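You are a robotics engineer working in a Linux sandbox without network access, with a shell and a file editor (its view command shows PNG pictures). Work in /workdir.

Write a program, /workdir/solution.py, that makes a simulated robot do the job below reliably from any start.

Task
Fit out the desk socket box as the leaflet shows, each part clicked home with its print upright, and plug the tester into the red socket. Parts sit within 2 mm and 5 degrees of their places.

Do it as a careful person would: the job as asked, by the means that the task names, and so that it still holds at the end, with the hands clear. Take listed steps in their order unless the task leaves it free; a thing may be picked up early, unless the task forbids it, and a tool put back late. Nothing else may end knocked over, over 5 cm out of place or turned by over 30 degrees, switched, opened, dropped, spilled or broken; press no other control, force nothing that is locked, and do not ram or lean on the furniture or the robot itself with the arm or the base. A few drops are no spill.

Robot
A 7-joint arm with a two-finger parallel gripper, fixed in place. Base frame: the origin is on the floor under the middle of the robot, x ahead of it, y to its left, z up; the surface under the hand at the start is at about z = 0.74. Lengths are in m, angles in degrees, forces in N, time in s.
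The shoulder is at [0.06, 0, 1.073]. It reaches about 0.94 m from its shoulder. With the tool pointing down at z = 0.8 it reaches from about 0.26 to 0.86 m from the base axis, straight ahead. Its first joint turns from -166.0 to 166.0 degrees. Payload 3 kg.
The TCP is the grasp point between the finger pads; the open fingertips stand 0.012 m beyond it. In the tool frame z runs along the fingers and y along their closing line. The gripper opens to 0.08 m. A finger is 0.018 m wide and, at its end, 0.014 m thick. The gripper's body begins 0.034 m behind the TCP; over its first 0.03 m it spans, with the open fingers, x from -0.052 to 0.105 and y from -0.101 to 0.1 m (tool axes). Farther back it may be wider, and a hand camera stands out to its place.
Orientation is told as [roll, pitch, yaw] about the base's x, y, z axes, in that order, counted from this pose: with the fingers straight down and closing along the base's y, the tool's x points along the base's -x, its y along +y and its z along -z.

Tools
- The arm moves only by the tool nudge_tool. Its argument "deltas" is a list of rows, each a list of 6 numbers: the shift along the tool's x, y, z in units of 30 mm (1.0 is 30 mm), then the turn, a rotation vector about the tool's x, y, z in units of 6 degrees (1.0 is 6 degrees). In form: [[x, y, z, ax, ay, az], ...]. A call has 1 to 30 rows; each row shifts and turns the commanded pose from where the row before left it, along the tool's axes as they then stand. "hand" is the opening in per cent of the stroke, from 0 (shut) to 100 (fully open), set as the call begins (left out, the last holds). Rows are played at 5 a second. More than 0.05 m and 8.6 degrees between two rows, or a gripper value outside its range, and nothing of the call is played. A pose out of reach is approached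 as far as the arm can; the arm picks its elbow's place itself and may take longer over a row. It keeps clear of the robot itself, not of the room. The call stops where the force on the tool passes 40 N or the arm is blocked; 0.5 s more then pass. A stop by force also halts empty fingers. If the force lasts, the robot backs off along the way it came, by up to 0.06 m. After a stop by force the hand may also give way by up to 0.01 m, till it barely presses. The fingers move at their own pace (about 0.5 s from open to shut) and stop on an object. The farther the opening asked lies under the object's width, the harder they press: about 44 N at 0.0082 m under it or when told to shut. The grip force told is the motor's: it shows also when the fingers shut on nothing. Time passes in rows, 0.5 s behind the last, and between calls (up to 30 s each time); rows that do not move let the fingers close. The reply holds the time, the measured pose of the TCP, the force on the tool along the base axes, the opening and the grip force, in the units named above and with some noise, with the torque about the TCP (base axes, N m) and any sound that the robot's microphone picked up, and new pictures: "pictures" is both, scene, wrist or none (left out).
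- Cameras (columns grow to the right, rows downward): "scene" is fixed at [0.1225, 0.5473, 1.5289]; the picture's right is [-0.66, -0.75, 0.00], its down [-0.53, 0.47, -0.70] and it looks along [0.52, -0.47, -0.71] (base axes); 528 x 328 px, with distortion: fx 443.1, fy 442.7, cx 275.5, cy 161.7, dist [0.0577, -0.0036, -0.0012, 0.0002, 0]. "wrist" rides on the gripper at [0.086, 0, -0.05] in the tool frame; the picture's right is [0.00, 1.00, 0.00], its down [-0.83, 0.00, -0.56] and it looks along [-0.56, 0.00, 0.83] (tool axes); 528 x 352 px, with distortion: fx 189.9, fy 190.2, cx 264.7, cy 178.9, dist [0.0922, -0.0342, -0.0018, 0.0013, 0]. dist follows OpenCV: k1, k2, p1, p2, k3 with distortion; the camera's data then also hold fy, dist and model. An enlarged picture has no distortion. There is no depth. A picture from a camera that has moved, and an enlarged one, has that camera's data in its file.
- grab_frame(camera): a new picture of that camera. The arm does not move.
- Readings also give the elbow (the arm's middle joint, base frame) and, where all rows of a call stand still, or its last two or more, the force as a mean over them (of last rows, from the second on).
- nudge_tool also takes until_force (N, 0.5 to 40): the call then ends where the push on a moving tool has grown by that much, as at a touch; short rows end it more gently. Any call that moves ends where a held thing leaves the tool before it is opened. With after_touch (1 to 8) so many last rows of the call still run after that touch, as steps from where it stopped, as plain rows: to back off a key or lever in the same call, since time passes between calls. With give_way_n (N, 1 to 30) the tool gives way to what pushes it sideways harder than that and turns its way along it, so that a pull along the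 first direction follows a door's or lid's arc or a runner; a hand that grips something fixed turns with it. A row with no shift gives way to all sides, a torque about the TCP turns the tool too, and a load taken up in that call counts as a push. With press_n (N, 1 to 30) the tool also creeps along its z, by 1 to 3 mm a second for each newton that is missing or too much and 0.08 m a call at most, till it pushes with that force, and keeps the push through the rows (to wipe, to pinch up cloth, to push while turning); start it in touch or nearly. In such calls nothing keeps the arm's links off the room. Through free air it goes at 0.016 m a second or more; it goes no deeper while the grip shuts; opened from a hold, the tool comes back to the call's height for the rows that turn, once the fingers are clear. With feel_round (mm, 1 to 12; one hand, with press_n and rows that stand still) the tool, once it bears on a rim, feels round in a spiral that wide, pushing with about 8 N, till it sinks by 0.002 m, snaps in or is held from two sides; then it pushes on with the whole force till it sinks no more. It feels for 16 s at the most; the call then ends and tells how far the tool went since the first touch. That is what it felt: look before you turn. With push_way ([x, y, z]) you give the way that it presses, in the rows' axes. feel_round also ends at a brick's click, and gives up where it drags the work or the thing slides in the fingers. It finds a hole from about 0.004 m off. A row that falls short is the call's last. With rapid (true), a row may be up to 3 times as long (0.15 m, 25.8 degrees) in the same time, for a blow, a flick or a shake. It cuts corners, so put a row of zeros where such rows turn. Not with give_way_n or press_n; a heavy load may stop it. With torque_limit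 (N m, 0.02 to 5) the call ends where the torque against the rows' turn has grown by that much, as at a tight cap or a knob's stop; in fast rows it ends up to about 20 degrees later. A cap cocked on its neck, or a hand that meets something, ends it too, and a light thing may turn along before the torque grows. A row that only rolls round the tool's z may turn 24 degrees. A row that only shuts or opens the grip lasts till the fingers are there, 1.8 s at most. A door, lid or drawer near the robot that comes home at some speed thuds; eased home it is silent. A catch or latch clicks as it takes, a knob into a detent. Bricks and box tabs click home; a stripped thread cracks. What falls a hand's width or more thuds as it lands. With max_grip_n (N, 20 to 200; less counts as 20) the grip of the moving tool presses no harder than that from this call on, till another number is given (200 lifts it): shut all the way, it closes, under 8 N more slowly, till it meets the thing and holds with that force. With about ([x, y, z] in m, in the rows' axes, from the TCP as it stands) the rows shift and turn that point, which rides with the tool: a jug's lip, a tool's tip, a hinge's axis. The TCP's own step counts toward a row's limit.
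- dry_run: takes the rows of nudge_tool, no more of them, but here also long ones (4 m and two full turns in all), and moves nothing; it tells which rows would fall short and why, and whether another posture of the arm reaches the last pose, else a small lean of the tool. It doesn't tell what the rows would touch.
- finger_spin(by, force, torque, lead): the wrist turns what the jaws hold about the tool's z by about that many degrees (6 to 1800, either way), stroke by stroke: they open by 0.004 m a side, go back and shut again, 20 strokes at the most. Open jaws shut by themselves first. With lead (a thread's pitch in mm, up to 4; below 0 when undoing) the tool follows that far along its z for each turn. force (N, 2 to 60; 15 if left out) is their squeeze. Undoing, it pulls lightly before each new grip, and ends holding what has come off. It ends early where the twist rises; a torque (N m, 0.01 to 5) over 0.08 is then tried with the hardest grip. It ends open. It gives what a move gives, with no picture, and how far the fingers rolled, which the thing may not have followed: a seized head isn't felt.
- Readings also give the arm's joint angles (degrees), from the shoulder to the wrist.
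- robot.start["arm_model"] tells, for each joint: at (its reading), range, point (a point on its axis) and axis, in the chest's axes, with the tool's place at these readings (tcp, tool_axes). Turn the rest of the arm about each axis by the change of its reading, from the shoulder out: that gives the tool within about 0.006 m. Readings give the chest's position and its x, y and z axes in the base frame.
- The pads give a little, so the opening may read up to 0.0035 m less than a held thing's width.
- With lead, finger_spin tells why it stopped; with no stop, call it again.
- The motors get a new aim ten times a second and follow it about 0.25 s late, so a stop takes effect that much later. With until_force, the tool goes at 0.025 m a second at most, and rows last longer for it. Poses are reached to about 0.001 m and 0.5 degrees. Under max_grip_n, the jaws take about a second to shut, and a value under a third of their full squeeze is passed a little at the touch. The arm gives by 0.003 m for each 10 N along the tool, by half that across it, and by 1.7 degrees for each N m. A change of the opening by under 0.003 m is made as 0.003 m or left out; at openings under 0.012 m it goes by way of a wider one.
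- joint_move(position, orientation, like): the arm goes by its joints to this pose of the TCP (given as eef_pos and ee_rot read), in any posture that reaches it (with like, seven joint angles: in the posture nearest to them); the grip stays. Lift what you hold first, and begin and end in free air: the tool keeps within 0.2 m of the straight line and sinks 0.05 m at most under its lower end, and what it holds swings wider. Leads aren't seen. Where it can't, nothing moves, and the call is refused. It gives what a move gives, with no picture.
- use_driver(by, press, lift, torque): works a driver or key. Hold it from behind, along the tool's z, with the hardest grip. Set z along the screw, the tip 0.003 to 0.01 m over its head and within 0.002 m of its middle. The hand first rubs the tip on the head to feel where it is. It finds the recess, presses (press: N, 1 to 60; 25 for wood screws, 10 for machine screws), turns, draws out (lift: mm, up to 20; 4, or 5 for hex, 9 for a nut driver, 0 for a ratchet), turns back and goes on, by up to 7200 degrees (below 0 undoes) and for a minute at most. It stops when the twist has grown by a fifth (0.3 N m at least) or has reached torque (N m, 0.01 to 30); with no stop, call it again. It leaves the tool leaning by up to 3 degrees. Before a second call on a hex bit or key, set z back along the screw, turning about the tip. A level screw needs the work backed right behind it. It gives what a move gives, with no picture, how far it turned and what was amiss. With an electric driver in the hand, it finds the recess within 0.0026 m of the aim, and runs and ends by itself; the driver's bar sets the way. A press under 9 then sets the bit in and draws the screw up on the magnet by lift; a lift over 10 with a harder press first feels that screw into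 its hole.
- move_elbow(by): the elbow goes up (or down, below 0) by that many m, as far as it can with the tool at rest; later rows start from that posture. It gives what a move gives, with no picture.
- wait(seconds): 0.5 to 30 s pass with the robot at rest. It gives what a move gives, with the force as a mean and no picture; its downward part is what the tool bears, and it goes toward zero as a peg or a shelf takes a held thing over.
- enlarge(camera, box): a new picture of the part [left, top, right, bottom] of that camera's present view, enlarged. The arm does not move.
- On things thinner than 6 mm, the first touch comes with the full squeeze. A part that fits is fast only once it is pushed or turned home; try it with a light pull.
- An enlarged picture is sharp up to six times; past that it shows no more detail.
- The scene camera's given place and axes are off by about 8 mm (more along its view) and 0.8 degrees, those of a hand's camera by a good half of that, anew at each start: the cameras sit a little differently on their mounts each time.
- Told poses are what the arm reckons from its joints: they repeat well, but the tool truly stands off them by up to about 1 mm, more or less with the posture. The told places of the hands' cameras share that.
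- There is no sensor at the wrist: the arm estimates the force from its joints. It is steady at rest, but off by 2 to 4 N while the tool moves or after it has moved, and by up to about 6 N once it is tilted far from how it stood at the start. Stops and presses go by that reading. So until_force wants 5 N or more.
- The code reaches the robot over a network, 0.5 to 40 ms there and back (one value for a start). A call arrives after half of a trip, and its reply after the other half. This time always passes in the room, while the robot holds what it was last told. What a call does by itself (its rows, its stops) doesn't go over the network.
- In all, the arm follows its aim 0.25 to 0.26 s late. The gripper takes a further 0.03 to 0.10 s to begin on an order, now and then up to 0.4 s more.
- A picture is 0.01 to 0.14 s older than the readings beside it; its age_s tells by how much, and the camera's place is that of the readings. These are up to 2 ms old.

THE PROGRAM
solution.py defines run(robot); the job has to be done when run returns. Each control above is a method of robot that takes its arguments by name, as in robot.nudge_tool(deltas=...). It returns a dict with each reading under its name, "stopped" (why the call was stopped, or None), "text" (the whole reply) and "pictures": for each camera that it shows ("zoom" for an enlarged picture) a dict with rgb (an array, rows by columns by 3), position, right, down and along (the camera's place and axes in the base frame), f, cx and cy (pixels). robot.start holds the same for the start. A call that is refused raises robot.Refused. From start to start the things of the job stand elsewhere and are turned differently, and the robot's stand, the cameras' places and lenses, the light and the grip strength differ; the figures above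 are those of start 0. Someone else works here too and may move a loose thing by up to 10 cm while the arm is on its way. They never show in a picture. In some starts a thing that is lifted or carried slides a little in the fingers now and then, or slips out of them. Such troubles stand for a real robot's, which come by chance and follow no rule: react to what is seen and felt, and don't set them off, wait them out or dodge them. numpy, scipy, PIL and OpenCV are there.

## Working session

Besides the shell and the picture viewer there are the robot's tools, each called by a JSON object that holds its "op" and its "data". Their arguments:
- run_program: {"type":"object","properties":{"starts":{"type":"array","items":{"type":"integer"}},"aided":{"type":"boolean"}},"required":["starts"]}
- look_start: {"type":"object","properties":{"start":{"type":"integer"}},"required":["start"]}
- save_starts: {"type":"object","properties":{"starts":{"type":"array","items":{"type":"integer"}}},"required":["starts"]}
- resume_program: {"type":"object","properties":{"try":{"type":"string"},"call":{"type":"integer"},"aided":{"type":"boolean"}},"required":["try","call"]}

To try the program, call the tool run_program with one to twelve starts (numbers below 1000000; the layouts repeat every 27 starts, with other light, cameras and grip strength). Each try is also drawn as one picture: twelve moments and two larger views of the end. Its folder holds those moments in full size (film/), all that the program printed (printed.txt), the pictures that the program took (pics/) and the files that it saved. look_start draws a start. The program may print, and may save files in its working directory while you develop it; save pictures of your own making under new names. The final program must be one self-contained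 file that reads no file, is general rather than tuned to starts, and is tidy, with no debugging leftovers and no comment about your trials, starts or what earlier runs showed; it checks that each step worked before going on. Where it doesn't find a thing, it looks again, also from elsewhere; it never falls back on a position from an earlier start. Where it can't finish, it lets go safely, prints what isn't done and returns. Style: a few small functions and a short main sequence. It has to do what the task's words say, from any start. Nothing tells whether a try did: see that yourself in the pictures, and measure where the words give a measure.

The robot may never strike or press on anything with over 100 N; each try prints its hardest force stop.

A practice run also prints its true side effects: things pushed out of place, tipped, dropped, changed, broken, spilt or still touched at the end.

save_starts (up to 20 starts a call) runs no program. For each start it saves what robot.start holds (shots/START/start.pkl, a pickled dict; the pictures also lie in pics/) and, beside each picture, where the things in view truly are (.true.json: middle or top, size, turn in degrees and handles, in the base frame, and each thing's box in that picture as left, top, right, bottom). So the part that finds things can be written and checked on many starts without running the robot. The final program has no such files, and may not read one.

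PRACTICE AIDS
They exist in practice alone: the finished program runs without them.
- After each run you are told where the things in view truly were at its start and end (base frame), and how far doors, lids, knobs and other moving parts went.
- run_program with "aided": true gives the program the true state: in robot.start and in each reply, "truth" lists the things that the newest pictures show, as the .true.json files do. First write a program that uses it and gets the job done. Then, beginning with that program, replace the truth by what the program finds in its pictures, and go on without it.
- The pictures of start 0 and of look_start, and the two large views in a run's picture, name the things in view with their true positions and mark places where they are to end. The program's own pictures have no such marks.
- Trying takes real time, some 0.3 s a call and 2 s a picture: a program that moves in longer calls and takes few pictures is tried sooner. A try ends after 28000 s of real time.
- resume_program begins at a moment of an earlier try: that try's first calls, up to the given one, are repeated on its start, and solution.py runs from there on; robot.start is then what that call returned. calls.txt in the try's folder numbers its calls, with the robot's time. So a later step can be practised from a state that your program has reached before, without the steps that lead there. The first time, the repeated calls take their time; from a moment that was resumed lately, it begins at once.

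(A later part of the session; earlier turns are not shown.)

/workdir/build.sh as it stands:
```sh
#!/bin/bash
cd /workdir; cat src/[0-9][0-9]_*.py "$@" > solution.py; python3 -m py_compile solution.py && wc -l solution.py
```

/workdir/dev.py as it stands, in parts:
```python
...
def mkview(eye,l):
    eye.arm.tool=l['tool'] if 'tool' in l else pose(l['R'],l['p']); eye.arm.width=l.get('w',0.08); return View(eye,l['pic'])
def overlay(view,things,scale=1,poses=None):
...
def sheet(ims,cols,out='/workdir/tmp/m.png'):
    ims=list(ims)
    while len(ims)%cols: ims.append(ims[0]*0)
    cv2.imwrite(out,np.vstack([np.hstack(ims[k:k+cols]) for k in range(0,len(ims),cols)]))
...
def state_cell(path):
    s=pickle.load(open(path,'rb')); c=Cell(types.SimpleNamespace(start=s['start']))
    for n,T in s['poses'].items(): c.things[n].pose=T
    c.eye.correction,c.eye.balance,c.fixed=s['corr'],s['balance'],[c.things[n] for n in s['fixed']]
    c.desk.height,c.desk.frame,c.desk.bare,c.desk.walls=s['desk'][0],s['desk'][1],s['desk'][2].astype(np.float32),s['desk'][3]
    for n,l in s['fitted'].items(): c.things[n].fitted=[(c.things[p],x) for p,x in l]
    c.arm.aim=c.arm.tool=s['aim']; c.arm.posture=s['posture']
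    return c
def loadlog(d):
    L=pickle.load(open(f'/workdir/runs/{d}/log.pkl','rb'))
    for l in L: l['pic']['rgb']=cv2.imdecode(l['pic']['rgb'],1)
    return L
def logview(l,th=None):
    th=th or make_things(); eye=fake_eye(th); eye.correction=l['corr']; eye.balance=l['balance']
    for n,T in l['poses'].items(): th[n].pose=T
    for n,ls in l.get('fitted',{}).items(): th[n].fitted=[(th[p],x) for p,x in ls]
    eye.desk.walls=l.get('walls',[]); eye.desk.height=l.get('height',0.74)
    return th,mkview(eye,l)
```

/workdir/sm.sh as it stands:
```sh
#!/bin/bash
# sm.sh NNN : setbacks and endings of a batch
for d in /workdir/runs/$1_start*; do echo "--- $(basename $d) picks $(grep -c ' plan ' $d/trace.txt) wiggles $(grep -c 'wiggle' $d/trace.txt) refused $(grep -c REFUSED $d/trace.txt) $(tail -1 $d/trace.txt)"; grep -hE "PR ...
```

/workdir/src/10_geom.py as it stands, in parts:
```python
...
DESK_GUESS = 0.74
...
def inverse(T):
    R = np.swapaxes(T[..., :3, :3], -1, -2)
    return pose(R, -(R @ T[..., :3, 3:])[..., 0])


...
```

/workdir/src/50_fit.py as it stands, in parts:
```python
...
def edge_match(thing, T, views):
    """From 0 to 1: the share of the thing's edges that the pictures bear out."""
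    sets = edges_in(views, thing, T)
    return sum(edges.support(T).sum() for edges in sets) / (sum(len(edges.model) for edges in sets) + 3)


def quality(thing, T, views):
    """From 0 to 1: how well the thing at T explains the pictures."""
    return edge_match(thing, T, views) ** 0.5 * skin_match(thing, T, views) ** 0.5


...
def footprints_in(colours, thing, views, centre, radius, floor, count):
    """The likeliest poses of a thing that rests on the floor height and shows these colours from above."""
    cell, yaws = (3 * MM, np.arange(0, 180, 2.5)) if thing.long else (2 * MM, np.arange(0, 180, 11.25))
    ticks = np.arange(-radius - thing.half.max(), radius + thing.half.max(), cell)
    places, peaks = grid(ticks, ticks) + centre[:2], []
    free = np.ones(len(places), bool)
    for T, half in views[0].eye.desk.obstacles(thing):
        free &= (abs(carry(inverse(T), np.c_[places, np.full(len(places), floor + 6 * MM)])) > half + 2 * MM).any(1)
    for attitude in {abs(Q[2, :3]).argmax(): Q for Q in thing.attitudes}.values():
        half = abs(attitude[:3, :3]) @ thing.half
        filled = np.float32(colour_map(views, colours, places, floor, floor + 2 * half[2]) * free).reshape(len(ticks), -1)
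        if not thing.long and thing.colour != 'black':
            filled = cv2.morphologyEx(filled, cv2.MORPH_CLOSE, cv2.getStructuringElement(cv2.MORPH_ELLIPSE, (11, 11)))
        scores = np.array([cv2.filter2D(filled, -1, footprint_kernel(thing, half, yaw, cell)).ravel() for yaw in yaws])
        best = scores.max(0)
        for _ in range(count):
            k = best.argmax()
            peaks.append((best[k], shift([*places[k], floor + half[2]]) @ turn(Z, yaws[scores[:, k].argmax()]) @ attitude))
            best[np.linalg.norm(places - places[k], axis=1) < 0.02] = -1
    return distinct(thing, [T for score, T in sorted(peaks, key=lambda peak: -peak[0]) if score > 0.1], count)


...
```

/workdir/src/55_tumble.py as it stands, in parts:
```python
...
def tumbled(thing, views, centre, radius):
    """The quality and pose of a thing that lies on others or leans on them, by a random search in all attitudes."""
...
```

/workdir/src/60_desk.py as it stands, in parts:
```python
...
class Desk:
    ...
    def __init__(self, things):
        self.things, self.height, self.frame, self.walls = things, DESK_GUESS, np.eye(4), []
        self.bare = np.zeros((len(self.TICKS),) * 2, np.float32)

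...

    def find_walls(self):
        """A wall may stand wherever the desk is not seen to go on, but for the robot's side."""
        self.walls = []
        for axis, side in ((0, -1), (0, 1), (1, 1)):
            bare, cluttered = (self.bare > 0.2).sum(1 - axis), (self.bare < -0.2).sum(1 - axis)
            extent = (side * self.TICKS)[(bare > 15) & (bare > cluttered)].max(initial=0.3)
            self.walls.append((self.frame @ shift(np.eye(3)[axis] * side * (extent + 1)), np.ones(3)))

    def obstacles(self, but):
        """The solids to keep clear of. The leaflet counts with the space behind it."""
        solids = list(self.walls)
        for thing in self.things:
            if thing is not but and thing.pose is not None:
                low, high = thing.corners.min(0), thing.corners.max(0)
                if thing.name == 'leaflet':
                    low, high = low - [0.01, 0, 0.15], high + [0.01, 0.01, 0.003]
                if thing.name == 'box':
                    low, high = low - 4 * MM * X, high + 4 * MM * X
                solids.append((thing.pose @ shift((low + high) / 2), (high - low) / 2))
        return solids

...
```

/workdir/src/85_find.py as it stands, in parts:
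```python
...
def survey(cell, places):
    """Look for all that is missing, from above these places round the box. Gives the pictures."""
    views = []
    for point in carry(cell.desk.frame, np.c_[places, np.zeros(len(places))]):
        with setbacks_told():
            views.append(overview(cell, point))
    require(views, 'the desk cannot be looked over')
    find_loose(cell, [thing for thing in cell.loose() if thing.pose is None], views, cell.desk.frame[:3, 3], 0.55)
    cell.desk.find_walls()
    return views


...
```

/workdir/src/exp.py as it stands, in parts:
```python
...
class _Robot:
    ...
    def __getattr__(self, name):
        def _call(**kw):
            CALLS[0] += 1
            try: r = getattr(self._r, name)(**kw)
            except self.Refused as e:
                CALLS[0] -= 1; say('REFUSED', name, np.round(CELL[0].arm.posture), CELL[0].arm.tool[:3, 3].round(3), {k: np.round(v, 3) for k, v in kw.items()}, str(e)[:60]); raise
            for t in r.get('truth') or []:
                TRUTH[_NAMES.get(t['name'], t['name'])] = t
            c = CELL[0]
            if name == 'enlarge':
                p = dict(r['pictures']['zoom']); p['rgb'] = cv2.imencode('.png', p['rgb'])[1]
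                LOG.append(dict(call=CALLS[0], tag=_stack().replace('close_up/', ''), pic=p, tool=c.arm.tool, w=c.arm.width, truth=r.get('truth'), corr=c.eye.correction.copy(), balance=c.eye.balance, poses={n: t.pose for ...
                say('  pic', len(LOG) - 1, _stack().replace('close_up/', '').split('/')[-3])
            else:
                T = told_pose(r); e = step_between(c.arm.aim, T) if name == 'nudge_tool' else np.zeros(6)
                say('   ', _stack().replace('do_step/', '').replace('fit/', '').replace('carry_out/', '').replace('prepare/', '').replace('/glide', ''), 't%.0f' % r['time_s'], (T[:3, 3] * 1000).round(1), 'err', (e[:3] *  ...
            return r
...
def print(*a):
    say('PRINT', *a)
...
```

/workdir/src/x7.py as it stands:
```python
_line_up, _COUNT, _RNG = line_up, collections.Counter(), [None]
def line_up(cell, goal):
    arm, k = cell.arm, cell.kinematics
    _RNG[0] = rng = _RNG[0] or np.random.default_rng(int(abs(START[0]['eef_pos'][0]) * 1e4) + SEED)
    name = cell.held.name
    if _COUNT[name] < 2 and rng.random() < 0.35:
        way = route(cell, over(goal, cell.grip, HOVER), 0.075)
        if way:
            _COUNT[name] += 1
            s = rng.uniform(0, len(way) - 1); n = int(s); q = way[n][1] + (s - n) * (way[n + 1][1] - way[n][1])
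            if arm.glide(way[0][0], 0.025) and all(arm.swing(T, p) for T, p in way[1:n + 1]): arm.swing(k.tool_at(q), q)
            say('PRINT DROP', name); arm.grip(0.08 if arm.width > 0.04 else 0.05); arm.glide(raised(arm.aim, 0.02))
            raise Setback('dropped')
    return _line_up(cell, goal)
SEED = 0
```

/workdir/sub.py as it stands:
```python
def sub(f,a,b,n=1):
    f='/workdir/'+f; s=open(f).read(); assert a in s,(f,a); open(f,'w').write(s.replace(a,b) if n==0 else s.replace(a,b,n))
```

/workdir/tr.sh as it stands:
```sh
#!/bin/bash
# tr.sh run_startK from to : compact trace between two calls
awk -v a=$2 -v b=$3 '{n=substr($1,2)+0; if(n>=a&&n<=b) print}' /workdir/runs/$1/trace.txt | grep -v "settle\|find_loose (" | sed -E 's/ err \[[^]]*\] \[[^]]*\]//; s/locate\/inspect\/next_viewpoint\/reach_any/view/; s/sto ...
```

View /workdir/tmp/m.png

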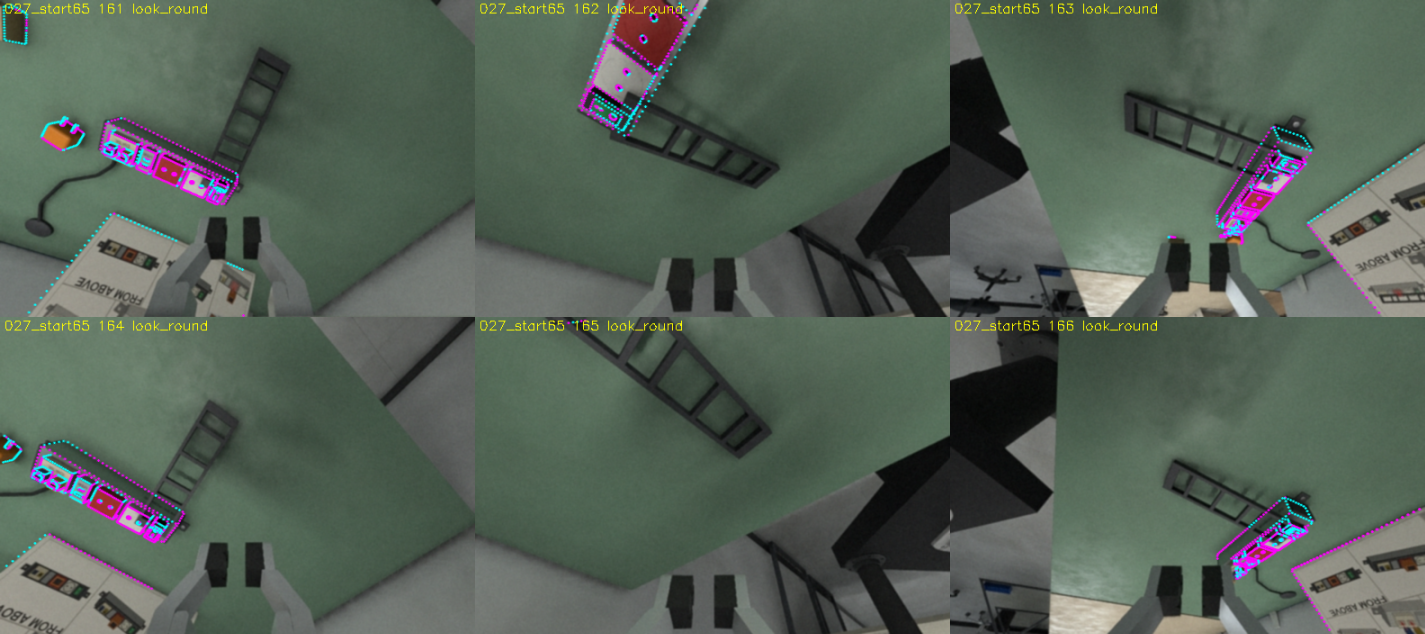

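```bash
cd /workdir && export OMP_NUM_THREADS=1 OPENBLAS_NUM_THREADS=1 && python3 - <<'E'
from sub import sub
sub('src/60_desk.py', '''        self.things, self.height, self.frame, self.walls = things, DESK_GUESS, np.eye(4), []''', '''        self.things, self.height, self.frame, self.beyond = things, DESK_GUESS, np.eye(4), []''')
sub('src/60_desk.py', '''    def find_walls(self):
        """A wall may stand wherever the desk is not seen to go on, but for the robot's side."""
        self.walls = []
        for axis, side in ((0, -1), (0, 1), (1, 1)):
''', '''    def find_ends(self):
        """Mark off the space where the desk is not seen to go on: at the sides, behind, and toward the robot."""
        self.beyond = []
        for axis, side in ((0, -1), (0, 1), (1, 1), (1, -1)):
''')
sub('src/60_desk.py', 'self.walls.append(', 'self.beyond.append(')
sub('src/60_desk.py', '''        """The solids to keep clear of. The leaflet counts with the space behind it."""
        solids = list(self.walls)''', '''        """The solids to keep clear of. Walls may stand on three sides; the leaflet counts with the space behind it."""
        solids = self.beyond[:3]''')
sub('src/85_find.py', 'cell.desk.find_walls()', 'cell.desk.find_ends()')
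sub('src/50_fit.py', '''    free = np.ones(len(places), bool)
    for T, half in views[0].eye.desk.obstacles(thing):''', '''    desk, free = views[0].eye.desk, np.ones(len(places), bool)
    for T, half in desk.obstacles(thing) + desk.beyond[3:]:''')
E
sed -i 's/c\.desk\.walls/c.desk.beyond/g' src/exp.py; sed -i 's/c\.desk\.walls/c.desk.beyond/g; s/eye\.desk\.walls/eye.desk.beyond/' dev.py; grep -n "walls" src/*.py dev.py | cut -c1-120
cat > t39.py <<'E'
from dev import *
import glob
for p in sorted(glob.glob('runs/026_start*/state_red.pkl'))+sorted(glob.glob('runs/027_start*/state_red.pkl')):
    c=state_cell(p); c.desk.find_ends()
    f=inverse(c.desk.frame)
    ext=[(f@T)[a,3]-s for (T,h),(a,s) in zip(c.desk.beyond,((0,-1),(0,1),(1,1),(1,-1)))]
    loc=np.array([(f@t.pose)[:2,3] for t in c.things.values() if t.pose is not None])
    print(p[5:16],np.round(ext,2),'things y min %.2f'%loc[:,1].min(),'robot',f[:2,3].round(2))
c=state_cell('runs/027_start65/state_bezel.pkl'); c.desk.find_ends()
L=loadlog('027_start65')
for ks,cen in (((161,162,163),(0.226,0.605,0.76)),((164,165,166),(0.12,0.576,0.76))):
    th,v=logview(L[ks[-1]]); V=[mkview(v.eye,L[k]) for k in ks]; v.eye.desk.beyond=c.desk.beyond; t=th['bezel']; t.pose=None
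    tr=[x for x in L[ks[0]]['truth'] if 'bezel' in x['name']][0]
    q,T=tumbled(t,V,np.array(cen),0.242); print(q,T[:3,3]-tr['centre'])
E
python3 t39.py
```

```text
src/exp.py:30:                LOG.append(dict(call=CALLS[0], tag=_stack().replace('close_up/', ''), pic=p, tool=c.arm.to
dev.py:57:    eye.desk.beyond=l.get('walls',[]); eye.desk.height=l.get('height',0.74)
026_start29 [-0.63  0.63  0.36 -0.42] things y min -0.27 robot [ 0.04 -0.66]
026_start32 [-0.63  0.63  0.45 -0.41] things y min -0.14 robot [-0.11 -0.71]
026_start54 [-0.63  0.63  0.45 -0.42] things y min -0.19 robot [ 0.15 -0.67]
026_start55 [-0.64  0.63  0.44 -0.42] things y min -0.24 robot [ 0.14 -0.67]
026_start56 [-0.63  0.63  0.35 -0.42] things y min -0.27 robot [ 0.04 -0.67]
026_start57 [-0.63  0.63  0.45 -0.41] things y min -0.15 robot [-0.05 -0.77]
026_start58 [-0.63  0.63  0.45 -0.41] things y min -0.24 robot [ 0.08 -0.72]
026_start59 [-0.63  0.63  0.45 -0.42] things y min -0.14 robot [-0.11 -0.71]
026_start60 [-0.63  0.63  0.45 -0.42] things y min -0.20 robot [-0.25 -0.67]
026_start61 [-0.64  0.63  0.41 -0.42] things y min -0.24 robot [ 0.09 -0.67]
026_start62 [-0.63  0.63  0.41 -0.42] things y min -0.19 robot [ 0.1  -0.67]
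026_start63 [-0.63  0.63  0.43 -0.41] things y min -0.22 robot [-0.05 -0.67]
027_start58 [-0.63  0.63  0.45 -0.42] things y min -0.23 robot [ 0.08 -0.72]
027_start63 [-0.63  0.63  0.43 -0.41] things y min -0.22 robot [-0.05 -0.67]
027_start64 [-0.63  0.63  0.45 -0.4 ] things y min -0.21 robot [ 0.   -0.71]
027_start65 [-0.63  0.63  0.45 -0.42] things y min -0.18 robot [ 0.19 -0.72]
027_start66 [-0.63  0.63  0.42 -0.42] things y min -0.19 robot [ 0.09 -0.67]
027_start67 [-0.63  0.63  0.4  -0.42] things y min -0.31 robot [ 0.09 -0.67]
027_start68 [-0.63  0.63  0.45 -0.42] things y min -0.21 robot [ 0.08 -0.76]
027_start69 [-0.63  0.63  0.41 -0.42] things y min -0.24 robot [ 0.09 -0.67]
027_start70 [-0.64  0.63  0.39 -0.42] things y min -0.20 robot [-0.01 -0.67]
027_start71 [-0.63  0.63  0.41 -0.41] things y min -0.21 robot [ 0.05 -0.71]
027_start72 [-0.63  0.63  0.46 -0.42] things y min -0.27 robot [-0.01 -0.72]
027_start73 [-0.63  0.63  0.45 -0.42] things y min -0.19 robot [ 0.1  -0.72]
0.8068164053671291 [ 0.001 -0.001 -0.001]
0.8046748781185279 [ 0.001 -0.    -0.   ]
```

```bash
cd /workdir && sed -i 's/^SEED = 0/SEED = 1/' src/x7.py && ./build.sh src/exp.py src/x7.py
```

```text
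1867 solution.py
```

{"op": "run_program", "data": {"starts": [81,82,83,84,85,86,87,88,95,96,98,100], "aided": true}}

```text
start 81: the program ran to its end; ended at 1113 s after 799 calls; force stops 0; side effects: none; picture: runs/030_start81/film.png
truly, at the start (base frame, m): white socket module middle [0.642, 0.388, 0.761], turned 168.0 degrees; red socket module middle [0.471, 0.251, 0.761], turned 83.0 degrees; switch module middle [0.739, 0.266, 0.751], turned 31.0 degrees; charger module middle [0.577, 0.148, 0.751], turned 102.0 degrees; data module middle [0.836, 0.106, 0.761], turned -99.0 degrees; yellow network jack middle [0.548, -0.067, 0.747], turned 144.0 degrees; blue network jack middle [0.487, 0.112, 0.747], turned -164.0 degrees; socket box bezel middle [0.844, 0.3, 0.746], turned 92.0 degrees; socket tester middle [0.731, -0.123, 0.757], turned -131.0 degrees
truly, at the end (base frame, m): white socket module middle [0.665, 0.198, 0.773], turned 90.0 degrees; red socket module middle [0.665, 0.145, 0.773], turned 90.0 degrees; switch module middle [0.665, 0.24, 0.774], turned -90.0 degrees; charger module middle [0.665, 0.103, 0.773], turned -90.0 degrees; data module middle [0.665, 0.062, 0.773], turned -90.0 degrees; yellow network jack middle [0.668, 0.073, 0.791], turned -90.0 degrees; blue network jack middle [0.668, 0.05, 0.791], turned -90.0 degrees; socket box bezel middle [0.665, 0.145, 0.786], turned -90.0 degrees; socket tester middle [0.665, 0.145, 0.803], turned -90.0 degrees; leaflet middle [0.994, 0.194, 0.873], turned -89.0 degrees

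start 82: the program ran to its end; ended at 4692 s after 2256 calls; force stops 2, the hardest at 52 N; side effects: none; picture: runs/030_start82/film.png
truly, at the start (base frame, m): white socket module middle [0.796, 0.47, 0.761], turned -17.0 degrees; red socket module middle [0.584, 0.38, 0.761], turned 132.0 degrees; switch module middle [0.7, 0.362, 0.751], turned -131.0 degrees; charger module middle [0.5, 0.25, 0.751], turned 5.0 degrees; data module middle [0.421, -0.01, 0.761], turned 105.0 degrees; yellow network jack middle [0.468, -0.106, 0.747], turned 41.0 degrees; blue network jack middle [0.607, -0.123, 0.747], turned 143.0 degrees; socket box bezel middle [0.823, 0.219, 0.746], turned 87.0 degrees; socket tester middle [0.695, -0.106, 0.757], turned 130.0 degrees
truly, at the end (base frame, m): white socket module middle [0.571, -0.256, 0.763], turned 91.0 degrees; red socket module middle [0.578, -0.178, 0.787], turned 179.0 degrees; switch module middle [0.511, 0.449, 0.762], turned 94.0 degrees; charger module middle [0.5, -0.01, 0.751], turned 120.0 degrees; data module middle [0.444, -0.029, 0.761], turned 93.0 degrees; yellow network jack middle [0.468, -0.106, 0.747], turned 41.0 degrees; blue network jack middle [0.607, -0.123, 0.747], turned 143.0 degrees; socket box bezel middle [0.823, 0.219, 0.746], turned 87.0 degrees; socket tester middle [0.695, -0.106, 0.757], turned 130.0 degrees; leaflet middle [0.998, 0.222, 0.873], turned -88.0 degrees

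start 83: the program ran to its end; ended at 1169 s after 838 calls; force stops 0; side effects: none; picture: runs/030_start83/film.png
truly, at the start (base frame, m): white socket module middle [0.87, 0.31, 0.761], turned 172.0 degrees; red socket module middle [0.536, 0.191, 0.761], turned -126.0 degrees; switch module middle [0.507, 0.285, 0.751], turned -9.0 degrees; charger module middle [0.397, 0.267, 0.751], turned -25.0 degrees; data module middle [0.5, 0.06, 0.761], turned -145.0 degrees; yellow network jack middle [0.605, -0.132, 0.747], turned -127.0 degrees; blue network jack middle [0.716, -0.257, 0.747], turned 15.0 degrees; socket box bezel middle [0.758, 0.249, 0.746], turned -95.0 degrees; socket tester middle [0.788, -0.209, 0.757], turned 0.0 degrees
truly, at the end (base frame, m): white socket module middle [0.665, 0.098, 0.773], turned -90.0 degrees; red socket module middle [0.665, 0.045, 0.773], turned 90.0 degrees; switch module middle [0.665, 0.14, 0.774], turned -90.0 degrees; charger module middle [0.665, 0.003, 0.773], turned -90.0 degrees; data module middle [0.665, -0.039, 0.773], turned -90.0 degrees; yellow network jack middle [0.668, -0.027, 0.791], turned -90.0 degrees; blue network jack middle [0.668, -0.05, 0.791], turned -90.0 degrees; socket box bezel middle [0.665, 0.045, 0.786], turned -90.0 degrees; socket tester middle [0.665, 0.045, 0.803], turned -90.0 degrees; leaflet middle [1.01, 0.058, 0.873], turned -91.0 degrees

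start 84: the program ran to its end; ended at 1030 s after 720 calls; force stops 0; side effects: none; picture: runs/030_start84/film.png
truly, at the start (base frame, m): white socket module middle [0.463, 0.441, 0.761], turned 51.0 degrees; red socket module middle [0.368, 0.62, 0.761], turned 113.0 degrees; switch module middle [0.4, 0.498, 0.751], turned 177.0 degrees; charger module middle [0.656, 0.546, 0.751], turned -34.0 degrees; data module middle [0.632, 0.307, 0.761], turned 70.0 degrees; yellow network jack middle [0.667, 0.629, 0.747], turned 68.0 degrees; blue network jack middle [0.721, 0.321, 0.747], turned 24.0 degrees; socket box bezel middle [0.501, 0.723, 0.746], turned 144.0 degrees; socket tester middle [0.505, 0.372, 0.757], turned -105.0 degrees
truly, at the end (base frame, m): white socket module middle [0.542, 0.54, 0.773], turned 135.0 degrees; red socket module middle [0.58, 0.502, 0.773], turned 135.0 degrees; switch module middle [0.513, 0.569, 0.774], turned -45.0 degrees; charger module middle [0.609, 0.472, 0.773], turned -45.0 degrees; data module middle [0.639, 0.443, 0.773], turned -45.0 degrees; yellow network jack middle [0.633, 0.453, 0.791], turned -45.0 degrees; blue network jack middle [0.649, 0.437, 0.791], turned -45.0 degrees; socket box bezel middle [0.58, 0.502, 0.786], turned -45.0 degrees; socket tester middle [0.58, 0.502, 0.803], turned -45.0 degrees; leaflet middle [0.708, 0.792, 0.873], turned -43.0 degrees

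start 85: the program ran to its end; ended at 2449 s after 1705 calls; force stops 0; side effects: none; picture: runs/030_start85/film.png
truly, at the start (base frame, m): white socket module middle [0.247, 0.456, 0.761], turned 13.0 degrees; red socket module middle [0.187, 0.673, 0.761], turned -29.0 degrees; switch module middle [0.358, 0.531, 0.751], turned 141.0 degrees; charger module middle [0.474, 0.63, 0.751], turned 136.0 degrees; data module middle [0.495, 0.186, 0.761], turned -38.0 degrees; yellow network jack middle [0.592, 0.427, 0.747], turned 138.0 degrees; blue network jack middle [0.473, 0.448, 0.747], turned -56.0 degrees; socket box bezel middle [0.313, 0.81, 0.746], turned -21.0 degrees; socket tester middle [0.39, 0.393, 0.757], turned -175.0 degrees
truly, at the end (base frame, m): white socket module middle [0.401, 0.61, 0.773], turned 135.0 degrees; red socket module middle [0.438, 0.573, 0.773], turned -45.0 degrees; switch module middle [0.371, 0.64, 0.774], turned -45.0 degrees; charger module middle [0.468, 0.543, 0.773], turned -45.0 degrees; data module middle [0.498, 0.514, 0.773], turned -45.0 degrees; yellow network jack middle [0.492, 0.524, 0.791], turned -45.0 degrees; blue network jack middle [0.508, 0.508, 0.791], turned -45.0 degrees; socket box bezel middle [0.439, 0.573, 0.786], turned -45.0 degrees; socket tester middle [0.39, 0.393, 0.757], turned -175.0 degrees; leaflet middle [0.653, 0.809, 0.873], turned -52.0 degrees

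start 86: the program ran to its end; ended at 1118 s after 769 calls; force stops 0; side effects: none; picture: runs/030_start86/film.png
truly, at the start (base frame, m): white socket module middle [0.477, 0.341, 0.761], turned -177.0 degrees; red socket module middle [0.353, 0.733, 0.761], turned -78.0 degrees; switch module middle [0.702, 0.461, 0.751], turned -63.0 degrees; charger module middle [0.242, 0.615, 0.751], turned -115.0 degrees; data module middle [0.761, 0.268, 0.761], turned -167.0 degrees; yellow network jack middle [0.609, 0.546, 0.747], turned -17.0 degrees; blue network jack middle [0.734, 0.358, 0.747], turned -10.0 degrees; socket box bezel middle [0.451, 0.591, 0.746], turned -112.0 degrees; socket tester middle [0.574, 0.263, 0.757], turned 3.0 degrees
truly, at the end (base frame, m): white socket module middle [0.542, 0.469, 0.773], turned 135.0 degrees; red socket module middle [0.58, 0.431, 0.773], turned 135.0 degrees; switch module middle [0.513, 0.499, 0.774], turned -45.0 degrees; charger module middle [0.609, 0.402, 0.773], turned -45.0 degrees; data module middle [0.639, 0.372, 0.773], turned -45.0 degrees; yellow network jack middle [0.633, 0.382, 0.791], turned -45.0 degrees; blue network jack middle [0.649, 0.366, 0.791], turned -45.0 degrees; socket box bezel middle [0.58, 0.431, 0.786], turned -45.0 degrees; socket tester middle [0.58, 0.431, 0.803], turned -45.0 degrees; leaflet middle [0.756, 0.716, 0.873], turned -45.0 degrees

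start 87: the program ran to its end; ended at 1003 s after 728 calls; force stops 1, the hardest at 42 N; side effects: none; picture: runs/030_start87/film.png
truly, at the start (base frame, m): white socket module middle [0.12, 0.834, 0.761], turned 40.0 degrees; red socket module middle [0.048, 0.738, 0.761], turned 177.0 degrees; switch module middle [0.241, 0.734, 0.751], turned 95.0 degrees; charger module middle [0.289, 0.567, 0.751], turned -178.0 degrees; data module middle [0.562, 0.46, 0.761], turned -95.0 degrees; yellow network jack middle [0.242, 0.814, 0.747], turned -24.0 degrees; blue network jack middle [0.504, 0.574, 0.747], turned 22.0 degrees; socket box bezel middle [-0.094, 0.598, 0.746], turned -164.0 degrees; socket tester middle [0.307, 0.487, 0.757], turned 133.0 degrees
truly, at the end (base frame, m): white socket module middle [0.202, 0.665, 0.773], turned 0.0 degrees; red socket module middle [0.255, 0.665, 0.773], turned 180.0 degrees; switch module middle [0.16, 0.665, 0.774], turned 0.0 degrees; charger module middle [0.297, 0.665, 0.773], turned 0.0 degrees; data module middle [0.339, 0.665, 0.773], turned 0.0 degrees; yellow network jack middle [0.328, 0.668, 0.791], turned 0.0 degrees; blue network jack middle [0.35, 0.668, 0.791], turned 0.0 degrees; socket box bezel middle [0.255, 0.665, 0.786], turned 0.0 degrees; socket tester middle [0.255, 0.665, 0.803], turned 0.0 degrees; leaflet middle [0.213, 0.995, 0.873], turned 4.0 degrees

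start 88: the program ran to its end; ended at 1223 s after 854 calls; force stops 0; side effects: none; picture: runs/030_start88/film.png
truly, at the start (base frame, m): white socket module middle [0.427, 0.415, 0.761], turned 55.0 degrees; red socket module middle [0.664, 0.32, 0.761], turned 29.0 degrees; switch module middle [0.562, 0.267, 0.751], turned -179.0 degrees; charger module middle [0.728, 0.418, 0.751], turned -165.0 degrees; data module middle [0.678, -0.36, 0.761], turned -32.0 degrees; yellow network jack middle [0.643, -0.116, 0.747], turned -176.0 degrees; blue network jack middle [0.818, 0.01, 0.747], turned -115.0 degrees; socket box bezel middle [0.752, 0.22, 0.746], turned -86.0 degrees; socket tester middle [0.528, 0.093, 0.757], turned 154.0 degrees
truly, at the end (base frame, m): white socket module middle [0.665, 0.148, 0.773], turned 90.0 degrees; red socket module middle [0.665, 0.095, 0.773], turned 90.0 degrees; switch module middle [0.665, 0.19, 0.774], turned -90.0 degrees; charger module middle [0.665, 0.053, 0.773], turned -90.0 degrees; data module middle [0.665, 0.011, 0.773], turned -90.0 degrees; yellow network jack middle [0.668, 0.023, 0.791], turned -90.0 degrees; blue network jack middle [0.668, 0.0, 0.791], turned -90.0 degrees; socket box bezel middle [0.665, 0.095, 0.786], turned -90.0 degrees; socket tester middle [0.665, 0.095, 0.803], turned -90.0 degrees; leaflet middle [0.999, 0.192, 0.873], turned -90.0 degrees

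start 95: the program ran to its end; ended at 1141 s after 798 calls; force stops 0; side effects: none; picture: runs/030_start95/film.png
truly, at the start (base frame, m): white socket module middle [0.342, 0.522, 0.761], turned -166.0 degrees; red socket module middle [0.394, 0.585, 0.761], turned -120.0 degrees; switch module middle [0.283, 0.749, 0.751], turned 111.0 degrees; charger module middle [0.293, 0.636, 0.751], turned -124.0 degrees; data module middle [0.421, 0.366, 0.761], turned 100.0 degrees; yellow network jack middle [0.367, 0.421, 0.747], turned 142.0 degrees; blue network jack middle [0.6, 0.42, 0.747], turned 66.0 degrees; socket box bezel middle [0.551, 0.714, 0.746], turned -45.0 degrees; socket tester middle [0.671, 0.516, 0.757], turned -157.0 degrees
truly, at the end (base frame, m): white socket module middle [0.436, 0.646, 0.773], turned -45.0 degrees; red socket module middle [0.474, 0.608, 0.773], turned -45.0 degrees; switch module middle [0.407, 0.675, 0.774], turned -45.0 degrees; charger module middle [0.503, 0.579, 0.773], turned -45.0 degrees; data module middle [0.533, 0.549, 0.773], turned -45.0 degrees; yellow network jack middle [0.527, 0.559, 0.791], turned -45.0 degrees; blue network jack middle [0.543, 0.543, 0.791], turned -45.0 degrees; socket box bezel middle [0.474, 0.608, 0.786], turned -45.0 degrees; socket tester middle [0.474, 0.608, 0.803], turned -45.0 degrees; leaflet middle [0.616, 0.881, 0.873], turned -43.0 degrees

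start 96: the program ran to its end; ended at 1074 s after 728 calls; force stops 1, the hardest at 40 N; side effects: none; picture: runs/030_start96/film.png
truly, at the start (base frame, m): white socket module middle [0.475, 0.332, 0.761], turned 151.0 degrees; red socket module middle [0.521, 0.22, 0.761], turned -3.0 degrees; switch module middle [0.778, 0.081, 0.751], turned 18.0 degrees; charger module middle [0.769, 0.228, 0.751], turned -163.0 degrees; data module middle [0.425, -0.079, 0.761], turned 164.0 degrees; yellow network jack middle [0.622, 0.256, 0.747], turned 143.0 degrees; blue network jack middle [0.751, -0.091, 0.747], turned 115.0 degrees; socket box bezel middle [0.732, 0.427, 0.746], turned 89.0 degrees; socket tester middle [0.541, 0.085, 0.757], turned 4.0 degrees
truly, at the end (base frame, m): white socket module middle [0.665, 0.148, 0.773], turned -90.0 degrees; red socket module middle [0.665, 0.095, 0.773], turned 90.0 degrees; switch module middle [0.665, 0.19, 0.774], turned -90.0 degrees; charger module middle [0.665, 0.053, 0.773], turned -90.0 degrees; data module middle [0.665, 0.011, 0.773], turned -90.0 degrees; yellow network jack middle [0.668, 0.023, 0.791], turned -90.0 degrees; blue network jack middle [0.668, 0.0, 0.791], turned -90.0 degrees; socket box bezel middle [0.665, 0.095, 0.786], turned -90.0 degrees; socket tester middle [0.665, 0.095, 0.803], turned -90.0 degrees; leaflet middle [0.991, 0.127, 0.873], turned -89.0 degrees

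start 98: the program ran to its end; ended at 3406 s after 1460 calls; force stops 3, the hardest at 50 N; side effects: none; picture: runs/030_start98/film.png
truly, at the start (base frame, m): white socket module middle [0.275, 0.54, 0.761], turned -128.0 degrees; red socket module middle [0.335, 0.497, 0.761], turned 60.0 degrees; switch module middle [0.575, 0.603, 0.751], turned 73.0 degrees; charger module middle [0.215, 0.673, 0.751], turned 130.0 degrees; data module middle [0.712, 0.446, 0.761], turned 108.0 degrees; yellow network jack middle [0.35, 0.368, 0.747], turned 0.0 degrees; blue network jack middle [0.441, 0.47, 0.747], turned -29.0 degrees; socket box bezel middle [0.403, 0.767, 0.746], turned 153.0 degrees; socket tester middle [0.631, 0.384, 0.757], turned -69.0 degrees
truly, at the end (base frame, m):

start 100: the program ran to its end; ended at 1342 s after 969 calls; force stops 0; side effects: none; picture: runs/030_start100/film.png
truly, at the start (base frame, m): white socket module middle [0.228, 0.709, 0.761], turned -33.0 degrees; red socket module middle [0.252, 0.503, 0.761], turned 103.0 degrees; switch module middle [0.52, 0.418, 0.751], turned 71.0 degrees; charger module middle [0.384, 0.518, 0.751], turned 91.0 degrees; data module middle [0.622, 0.413, 0.761], turned 138.0 degrees; yellow network jack middle [0.44, 0.464, 0.747], turned 90.0 degrees; blue network jack middle [0.386, 0.357, 0.747], turned -159.0 degrees; socket box bezel middle [0.439, 0.719, 0.746], turned -56.0 degrees; socket tester middle [0.712, 0.385, 0.757], turned -74.0 degrees
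truly, at the end (base frame, m): white socket module middle [0.401, 0.61, 0.773], turned -45.0 degrees; red socket module middle [0.438, 0.573, 0.773], turned -45.0 degrees; switch module middle [0.371, 0.64, 0.774], turned -45.0 degrees; charger module middle [0.468, 0.543, 0.773], turned -45.0 degrees; data module middle [0.498, 0.514, 0.773], turned -45.0 degrees; yellow network jack middle [0.492, 0.524, 0.791], turned -45.0 degrees; blue network jack middle [0.508, 0.508, 0.791], turned -45.0 degrees; socket box bezel middle [0.438, 0.573, 0.786], turned -45.0 degrees; socket tester middle [0.438, 0.573, 0.803], turned -45.0 degrees; leaflet middle [0.609, 0.834, 0.873], turned -36.0 degrees
```

```bash
cd /workdir && ./sm.sh 030 22
```

```text
--- 030_start100 picks 32 wiggles 3 refused 0 [969] real 1175 cpu 165
[34] DROP red [92] DROP white [185] DROP data [447] fingers missed yellow. [558] DROP blue [642] DROP bezel [678] DROP bezel [771] DROP tester [865] DROP tester [969] All parts are home, and tester is plugged in. 
--- 030_start81 picks 27 wiggles 1 refused 1 [798] real 989 cpu 120
[82] data is not where it was. [108] DROP data [137] DROP data [220] DROP charger [307] DROP switch [420] DROP yellow [510] DROP blue [535] DROP blue [623] held thing left tool [690] DROP tester [724] DROP tester [798] All parts are home, and tester is plugged in. 
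--- 030_start82 picks 41 wiggles 30 refused 0 [2256] real 3640 cpu 1051
[25] red is not where it was. [85] red does not go into box. [102] red is not where it was. [125] DROP red [145] red is not where it was. [171] DROP red [200] red is not where it seemed to be. [210] red is not where it seemed to be. [214] red is not where it seemed to be. [227] red is not where it seemed to be. [231] red is not where it seemed to be. [239] red is no longer where it was. [245] red is not to be seen. [255] white is not where it was. [271] white is not where it seemed to be. [289] DROP white [307] white is not where it was. [328] DROP white 
--- 030_start83 picks 28 wiggles 3 refused 3 [835] real 1048 cpu 124
[33] held thing left tool [142] DROP data [200] DROP charger [286] DROP charger [313] held thing left tool [396] DROP switch [485] DROP yellow [698] tester finds no footing. [764] DROP tester [798] tester is other way round. [835] All parts are home, and tester is plugged in. 
--- 030_start84 picks 24 wiggles 2 refused 0 [720] real 934 cpu 117
[147] DROP charger [202] DROP charger [289] DROP switch [381] DROP yellow [413] yellow is other way round. [436] DROP yellow [720] All parts are home, and tester is plugged in. 
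--- 030_start85 picks 49 wiggles 8 refused 0 [1705] real 2127 cpu 413
[122] DROP charger [150] DROP charger [234] DROP switch [262] DROP switch [378] DROP yellow [523] DROP bezel [558] DROP bezel [639] bezel did not click. [677] bezel did not click. [713] bezel did not click. [777] bezel did not click. [809] bezel did not click. [876] bezel did not click. [950] bezel did not click. [1017] bezel did not click. 
--- 030_start86 picks 26 wiggles 3 refused 0 [769] real 1002 cpu 125
[91] DROP data [182] DROP charger [206] DROP charger [294] DROP switch [321] DROP switch [409] DROP yellow [465] DROP yellow [575] DROP blue [769] All parts are home, and tester is plugged in. 
--- 030_start87 picks 24 wiggles 1 refused 0 [728] real 963 cpu 123
[62] DROP white [159] DROP data [326] DROP switch [414] DROP yellow [445] DROP yellow [626] bezel did not click. [728] All parts are home, and tester is plugged in. 
--- 030_start88 picks 29 wiggles 4 refused 0 [854] real 1097 cpu 129
[34] DROP red [58] DROP red [143] held thing left tool [254] DROP charger [339] switch did not come up with hand. [371] DROP switch [566] DROP blue [651] bezel did not come up with hand. [679] DROP bezel [714] DROP bezel [854] All parts are home, and tester is plugged in. 
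--- 030_start95 picks 26 wiggles 5 refused 0 [798] real 1016 cpu 124
[35] DROP red [177] DROP charger [349] DROP yellow [407] DROP yellow [523] DROP blue [593] DROP blue [798] All parts are home, and tester is plugged in. 
--- 030_start96 picks 25 wiggles 2 refused 0 [728] real 942 cpu 117
[113] DROP charger [230] DROP switch [321] DROP yellow [346] DROP yellow [431] DROP blue [485] DROP blue [603] DROP tester [631] fingers missed tester. [657] DROP tester [728] All parts are home, and tester is plugged in. 
--- 030_start98 picks 41 wiggles 9 refused 0 [1460] real 3352 cpu 1438
[24] red is not where it seemed to be. [42] red is not where it was. [58] red is not where it seemed to be. [71] red is not where it seemed to be. [84] red is not where it seemed to be. [97] red is not where it seemed to be. [121] fingers missed red. [138] fingers missed red. [155] fingers missed red. [172] fingers missed red. [189] fingers missed red. [206] fingers missed red. [217] red is not where it was. [227] white is not where it seemed to be. [244] fingers missed white. [297] white does not go into box. [317] white is not where it was. [375] white does not go into box. [406] DROP white [437] DROP white 
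```

```bash
cd /workdir && for s in 82 98; do echo "== $s"; ./tr.sh 030_start$s 0 26 230 | grep -v "swing\|follow"; grep find_loose runs/030_start$s/trace.txt | head -1 | cut -c1-900; done; grep -h "measure_box box" runs/030_start*/trace.txt runs/026*/trace.txt runs/027*/trace.txt| cut -c1-170
```

```text
== 82
[2] pic 0 find_box
[3] pic 1 find_box
[5] pic 2 look_round
[7] pic 3 look_round
[9] pic 4 look_round
[11] pic 5 look_round
[11] measure_box box:[655.3 134.4 756.8] yaw -91.19 corr [0.5 -6.7 5.2 7.7 -15.4 9.9]
[13] pic 6 survey
[15] pic 7 survey
[17] pic 8 survey
[17] find_loose block:[559.6 -189.7 749.6] | bezel: d[-4.6 -22.4 -2.6] tilt 0.0/0 yaw 87.6/87.0 z 0.746 | white: d[-2.8 -21.7 -2.5] tilt 0.0/0 yaw -18.8/-17.0 z 0.761 | red: d[-3.8 -17.2 -2.1] tilt 0.0/0 yaw 131.0/132.0 z 0.761 | 
[17] ==== fit red
[19] pic 9 recheck
[20] pic 10 inspect
[20] inspect red: d[-4.1 -13.9 -0.5] tilt 0.1/0 yaw 130.6/132.0 z 0.761 q0.93
[20] plan red socket cost 0.6 grip [0. 0. 22.5] span 45 skew 0 tilts -0 -0 goal [0.655 0.134 0.77]
[22] pic 11 check_place
[22] measure box:[657.3 135.9 757.4] q0.41 moved [2. 1.5 0.6]
[25] pic 12 check_place
[25] measure red: d[-0.9 -14.5 -0.2] tilt 0.2/0 yaw 130.8/132.0 z 0.761 q0.31 moved [3.2 -0.6 0.3]
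[25] PRINT Setback: the red socket is not where it was.
[17] find_loose block:[559.6 -189.7 749.6] | bezel: d[-4.6 -22.4 -2.6] tilt 0.0/0 yaw 87.6/87.0 z 0.746 | white: d[-2.8 -21.7 -2.5] tilt 0.0/0 yaw -18.8/-17.0 z 0.761 | red: d[-3.8 -17.2 -2.1] tilt 0.0/0 yaw 131.0/132.0 z 0.761 | data: d[-14.6 -15.7 -3.] tilt 0.0/0 yaw 103.6/105.0 z 0.761 | charger: d[-7.1 -18. -3.1] tilt 90.0/90 yaw 178.7/5.0 z 0.751 | switch: d[-4.4 -19.1 -2.5] tilt 90.0/90 yaw -157.9/-131.0 z 0.751 | yellow: d[-13.7 -6.6 5.] tilt 180.0/90 yaw -37.5/41.0 z 0.747 | blue: d[-19.1 -8.9 5.2] tilt 180.0/90 yaw 63.1/143.0 z 0.747 | tester: d[-14.8 -14.7 -2.6] tilt 90.0/90 yaw -50.4/130.0 z 0.757 (16.9s)
== 98
[2] pic 0 find_box
[3] pic 1 find_box
[5] pic 2 look_round
[7] pic 3 look_round
[9] pic 4 look_round
[11] pic 5 look_round
[11] measure_box box:[478. 536. 762.1] yaw -46.01 corr [5.6 7.3 -1.4 10.8 -14.6 10.6]
[13] pic 6 survey
[15] pic 7 survey
[17] pic 8 survey
[17] find_loose block:[633.1 244.4 755.4] | bezel: d[4.3 5.2 2.5] tilt 0.0/0 yaw 151.9/153.0 z 0.746 | white: d[-2.4 4.7 2.6] tilt 0.0/0 yaw 51.1/-128.0 z 0.761 | red: d[-2.2 3. 2.] tilt 0.0/0 yaw -120.8/60.0 z 0.761 | data: d[119
[17] ==== fit red
[19] pic 9 recheck
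[20] pic 10 inspect
[22] pic 11 inspect
[22] tumbled red: d[-4. 1. 16.1] tilt 1.2/0 yaw 59.2/60.0 z 0.761 q0.53
[24] pic 12 inspect
[24] tumbled red: d[0.2 9.3 9.6] tilt 16.0/0 yaw 59.4/60.0 z 0.761 q0.55
[24] PRINT Setback: the red socket is not where it seemed to be.
[26] pic 13 look_round
[17] find_loose block:[633.1 244.4 755.4] | bezel: d[4.3 5.2 2.5] tilt 0.0/0 yaw 151.9/153.0 z 0.746 | white: d[-2.4 4.7 2.6] tilt 0.0/0 yaw 51.1/-128.0 z 0.761 | red: d[-2.2 3. 2.] tilt 0.0/0 yaw -120.8/60.0 z 0.761 | data: d[119.3 176.5 3.6] tilt 90.0/0 yaw -98.2/108.0 z 0.761 | charger: d[-1.1 7.4 1.8] tilt 90.0/90 yaw -54.4/130.0 z 0.751 | switch: d[4.2 5.5 12.] tilt 180.0/90 yaw -108.0/73.0 z 0.751 | yellow: d[-10. 5.5 10.5] tilt 180.0/90 yaw -1.8/0.0 z 0.747 | blue: d[-11. -0.2 10.4] tilt 180.0/90 yaw -26.5/-29.0 z 0.747 | tester: d[0.4 3.1 3.9] tilt 90.0/90 yaw 142.8/-69.0 z 0.757 (18.6s)
[12] measure_box box:[437.7 572.7 760.2] yaw -45.02 corr [3.7 6.4 -0.9 -5.7 0.8 1.2] (0.7s)
[12] measure_box box:[664.9 144.4 759.9] yaw -89.52 corr [4.7 3.5 2.7 4. -2.4 -7.4] (0.8s)
[11] measure_box box:[655.3 134.4 756.8] yaw -91.19 corr [0.5 -6.7 5.2 7.7 -15.4 9.9] (0.8s)
[11] measure_box box:[665. 45.5 759.7] yaw -89.90 corr [-4. 3.2 -11.3 7.5 4.2 4.4] (0.8s)
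[12] measure_box box:[579.7 501.3 759.9] yaw -45.15 corr [5.5 5.1 5.7 -5. -4.1 1.4] (0.8s)
[12] measure_box box:[437.2 573.1 758.8] yaw -45.23 corr [-2.1 -2.4 -7.2 -3.6 4.5 5.] (0.7s)
[12] measure_box box:[578.8 433.2 759.2] yaw -45.23 corr [1.8 2.2 3.9 -10.1 -0.3 -0.4] (0.8s)
[11] measure_box box:[256.7 664.9 760.] yaw 0.07 corr [3.1 -2.5 -0.7 2.5 -2.9 1.1] (0.8s)
[11] measure_box box:[665.9 94.3 759.1] yaw -89.62 corr [-2.5 -2. 4.2 -3.8 10.9 -6.] (0.7s)
[12] measure_box box:[472.7 609.2 758.6] yaw -44.93 corr [1.6 0.2 -4.5 9.1 1.5 1.3] (0.7s)
[11] measure_box box:[665. 94.5 759.6] yaw -89.77 corr [-1.5 5.3 -1.3 11.5 4.4 -2.6] (0.8s)
[11] measure_box box:[478. 536. 762.1] yaw -46.01 corr [5.6 7.3 -1.4 10.8 -14.6 10.6] (0.8s)
[11] measure_box box:[664.7 43.4 759.8] yaw -89.67 corr [-2.4 -2.5 6.9 2.9 6.3 -10.3] (0.7s)
[11] measure_box box:[579.7 432.2 759.1] yaw -44.84 corr [-5.6 1. 9.2 -4.3 3.4 -4.] (0.8s)
[11] measure_box box:[666.1 144.4 759.6] yaw -90.16 corr [5.5 0.7 0.8 -0.2 -7.2 -2.2] (0.7s)
[11] measure_box box:[664.6 144.1 760.5] yaw -89.85 corr [-0.2 1.5 -2.6 3.5 6. -7.6] (0.8s)
[11] measure_box box:[665.7 45.1 760.3] yaw -89.78 corr [6. 8.1 -3.3 7.9 1.1 4.8] (0.8s)
[11] measure_box box:[581.6 502.2 760.3] yaw -45.10 corr [-1.4 -2.6 -0.1 3.5 1.8 -1.8] (0.7s)
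[11] measure_box box:[437.9 570.9 759.7] yaw -44.21 corr [0.2 3.6 -0.9 5.8 2.4 -0.6] (0.8s)
[11] measure_box box:[578.7 431.6 759.2] yaw -44.81 corr [2.8 -3.9 6.6 -6.3 -9.6 3.6] (0.7s)
[11] measure_box box:[255.3 665.8 758.3] yaw -0.06 corr [5.3 -2.2 -2.9 7.9 -1.6 4.6] (0.8s)
[11] measure_box box:[665.8 95.5 759.6] yaw -89.76 corr [-0.8 -0.2 6.2 0.5 3.8 -0.1] (0.8s)
[11] measure_box box:[666.6 95.8 759.1] yaw -90.14 corr [4.4 -1.4 -3.3 14.1 -11.2 2.1] (0.8s)
[11] measure_box box:[54.3 665.4 760.] yaw -0.42 corr [-1.3 2.5 -3.4 -1.2 -2. 4.3] (0.8s)
[12] measure_box box:[437.9 570.9 758.8] yaw -44.51 corr [-0.1 2.8 -0.3 4.5 2.5 5.1] (0.7s)
[11] measure_box box:[54.4 665.3 760.1] yaw -0.17 corr [-1.2 2.7 -3.3 -0.1 -1.8 -0.5] (0.7s)
[11] measure_box box:[508.3 502.2 758.5] yaw -45.23 corr [-0.7 4.9 7.6 -4.9 -5.2 8.] (0.9s)
[12] measure_box box:[367.7 642.6 760.4] yaw -44.72 corr [4.7 -1.6 -2.3 3.6 3.8 -2.3] (0.8s)
[12] measure_box box:[665. 95.5 759.2] yaw -89.84 corr [-5.2 -3.3 -2.3 -6.1 -5.7 1.9] (0.7s)
[12] measure_box box:[666.7 95.4 759.8] yaw -89.69 corr [4.2 -5.5 10.3 2.5 -4.7 0.8] (0.9s)
[11] measure_box box:[474.2 606. 758.3] yaw -44.53 corr [0.3 6.3 -5.7 3.4 5.7 -12.8] (0.8s)
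[13] measure_box box:[663.9 94.2 759.6] yaw -89.80 corr [0.3 2.6 -2.7 14.2 -2.6 -4.5] (0.8s)
[11] measure_box box:[667.1 -3.8 760.3] yaw -89.51 corr [1.2 -5.3 4.7 -0.3 7.6 -5.] (0.8s)
[12] measure_box box:[472.5 538.6 760.1] yaw -44.92 corr [0.1 5.9 6.1 2.6 -3.5 3.1] (0.8s)
[11] measure_box box:[509.6 503.3 760.3] yaw -44.86 corr [-2.7 1. -7.5 5.4 6.7 -9.2] (0.8s)
[11] measure_box box:[439.6 571.9 758.6] yaw -45.20 corr [-0.2 2.8 -1.3 6.8 7.4 0.8] (0.8s)
```

```bash
cd /workdir && export OMP_NUM_THREADS=1 OPENBLAS_NUM_THREADS=1 && cat > t40.py <<'E'
from dev import *
import sys
ims=[]
for run in sys.argv[1:]:
    L=loadlog(run); l=L[6]; th,v=logview(l)
    for k in range(6):
        w=mkview(v.eye,L[k]); im=overlay(w,[th['box']]); cv2.putText(im,f"{run} {k} q{quality(th['box'],th['box'].pose,[w]):.2f} e{edge_match(th['box'],th['box'].pose,[w]):.2f}",(4,14),0,0.5,(0,255,255),1); ims.append(im)
sheet(ims,3)
E
python3 t40.py 030_start82 030_start98
```

```text
(no output)
```

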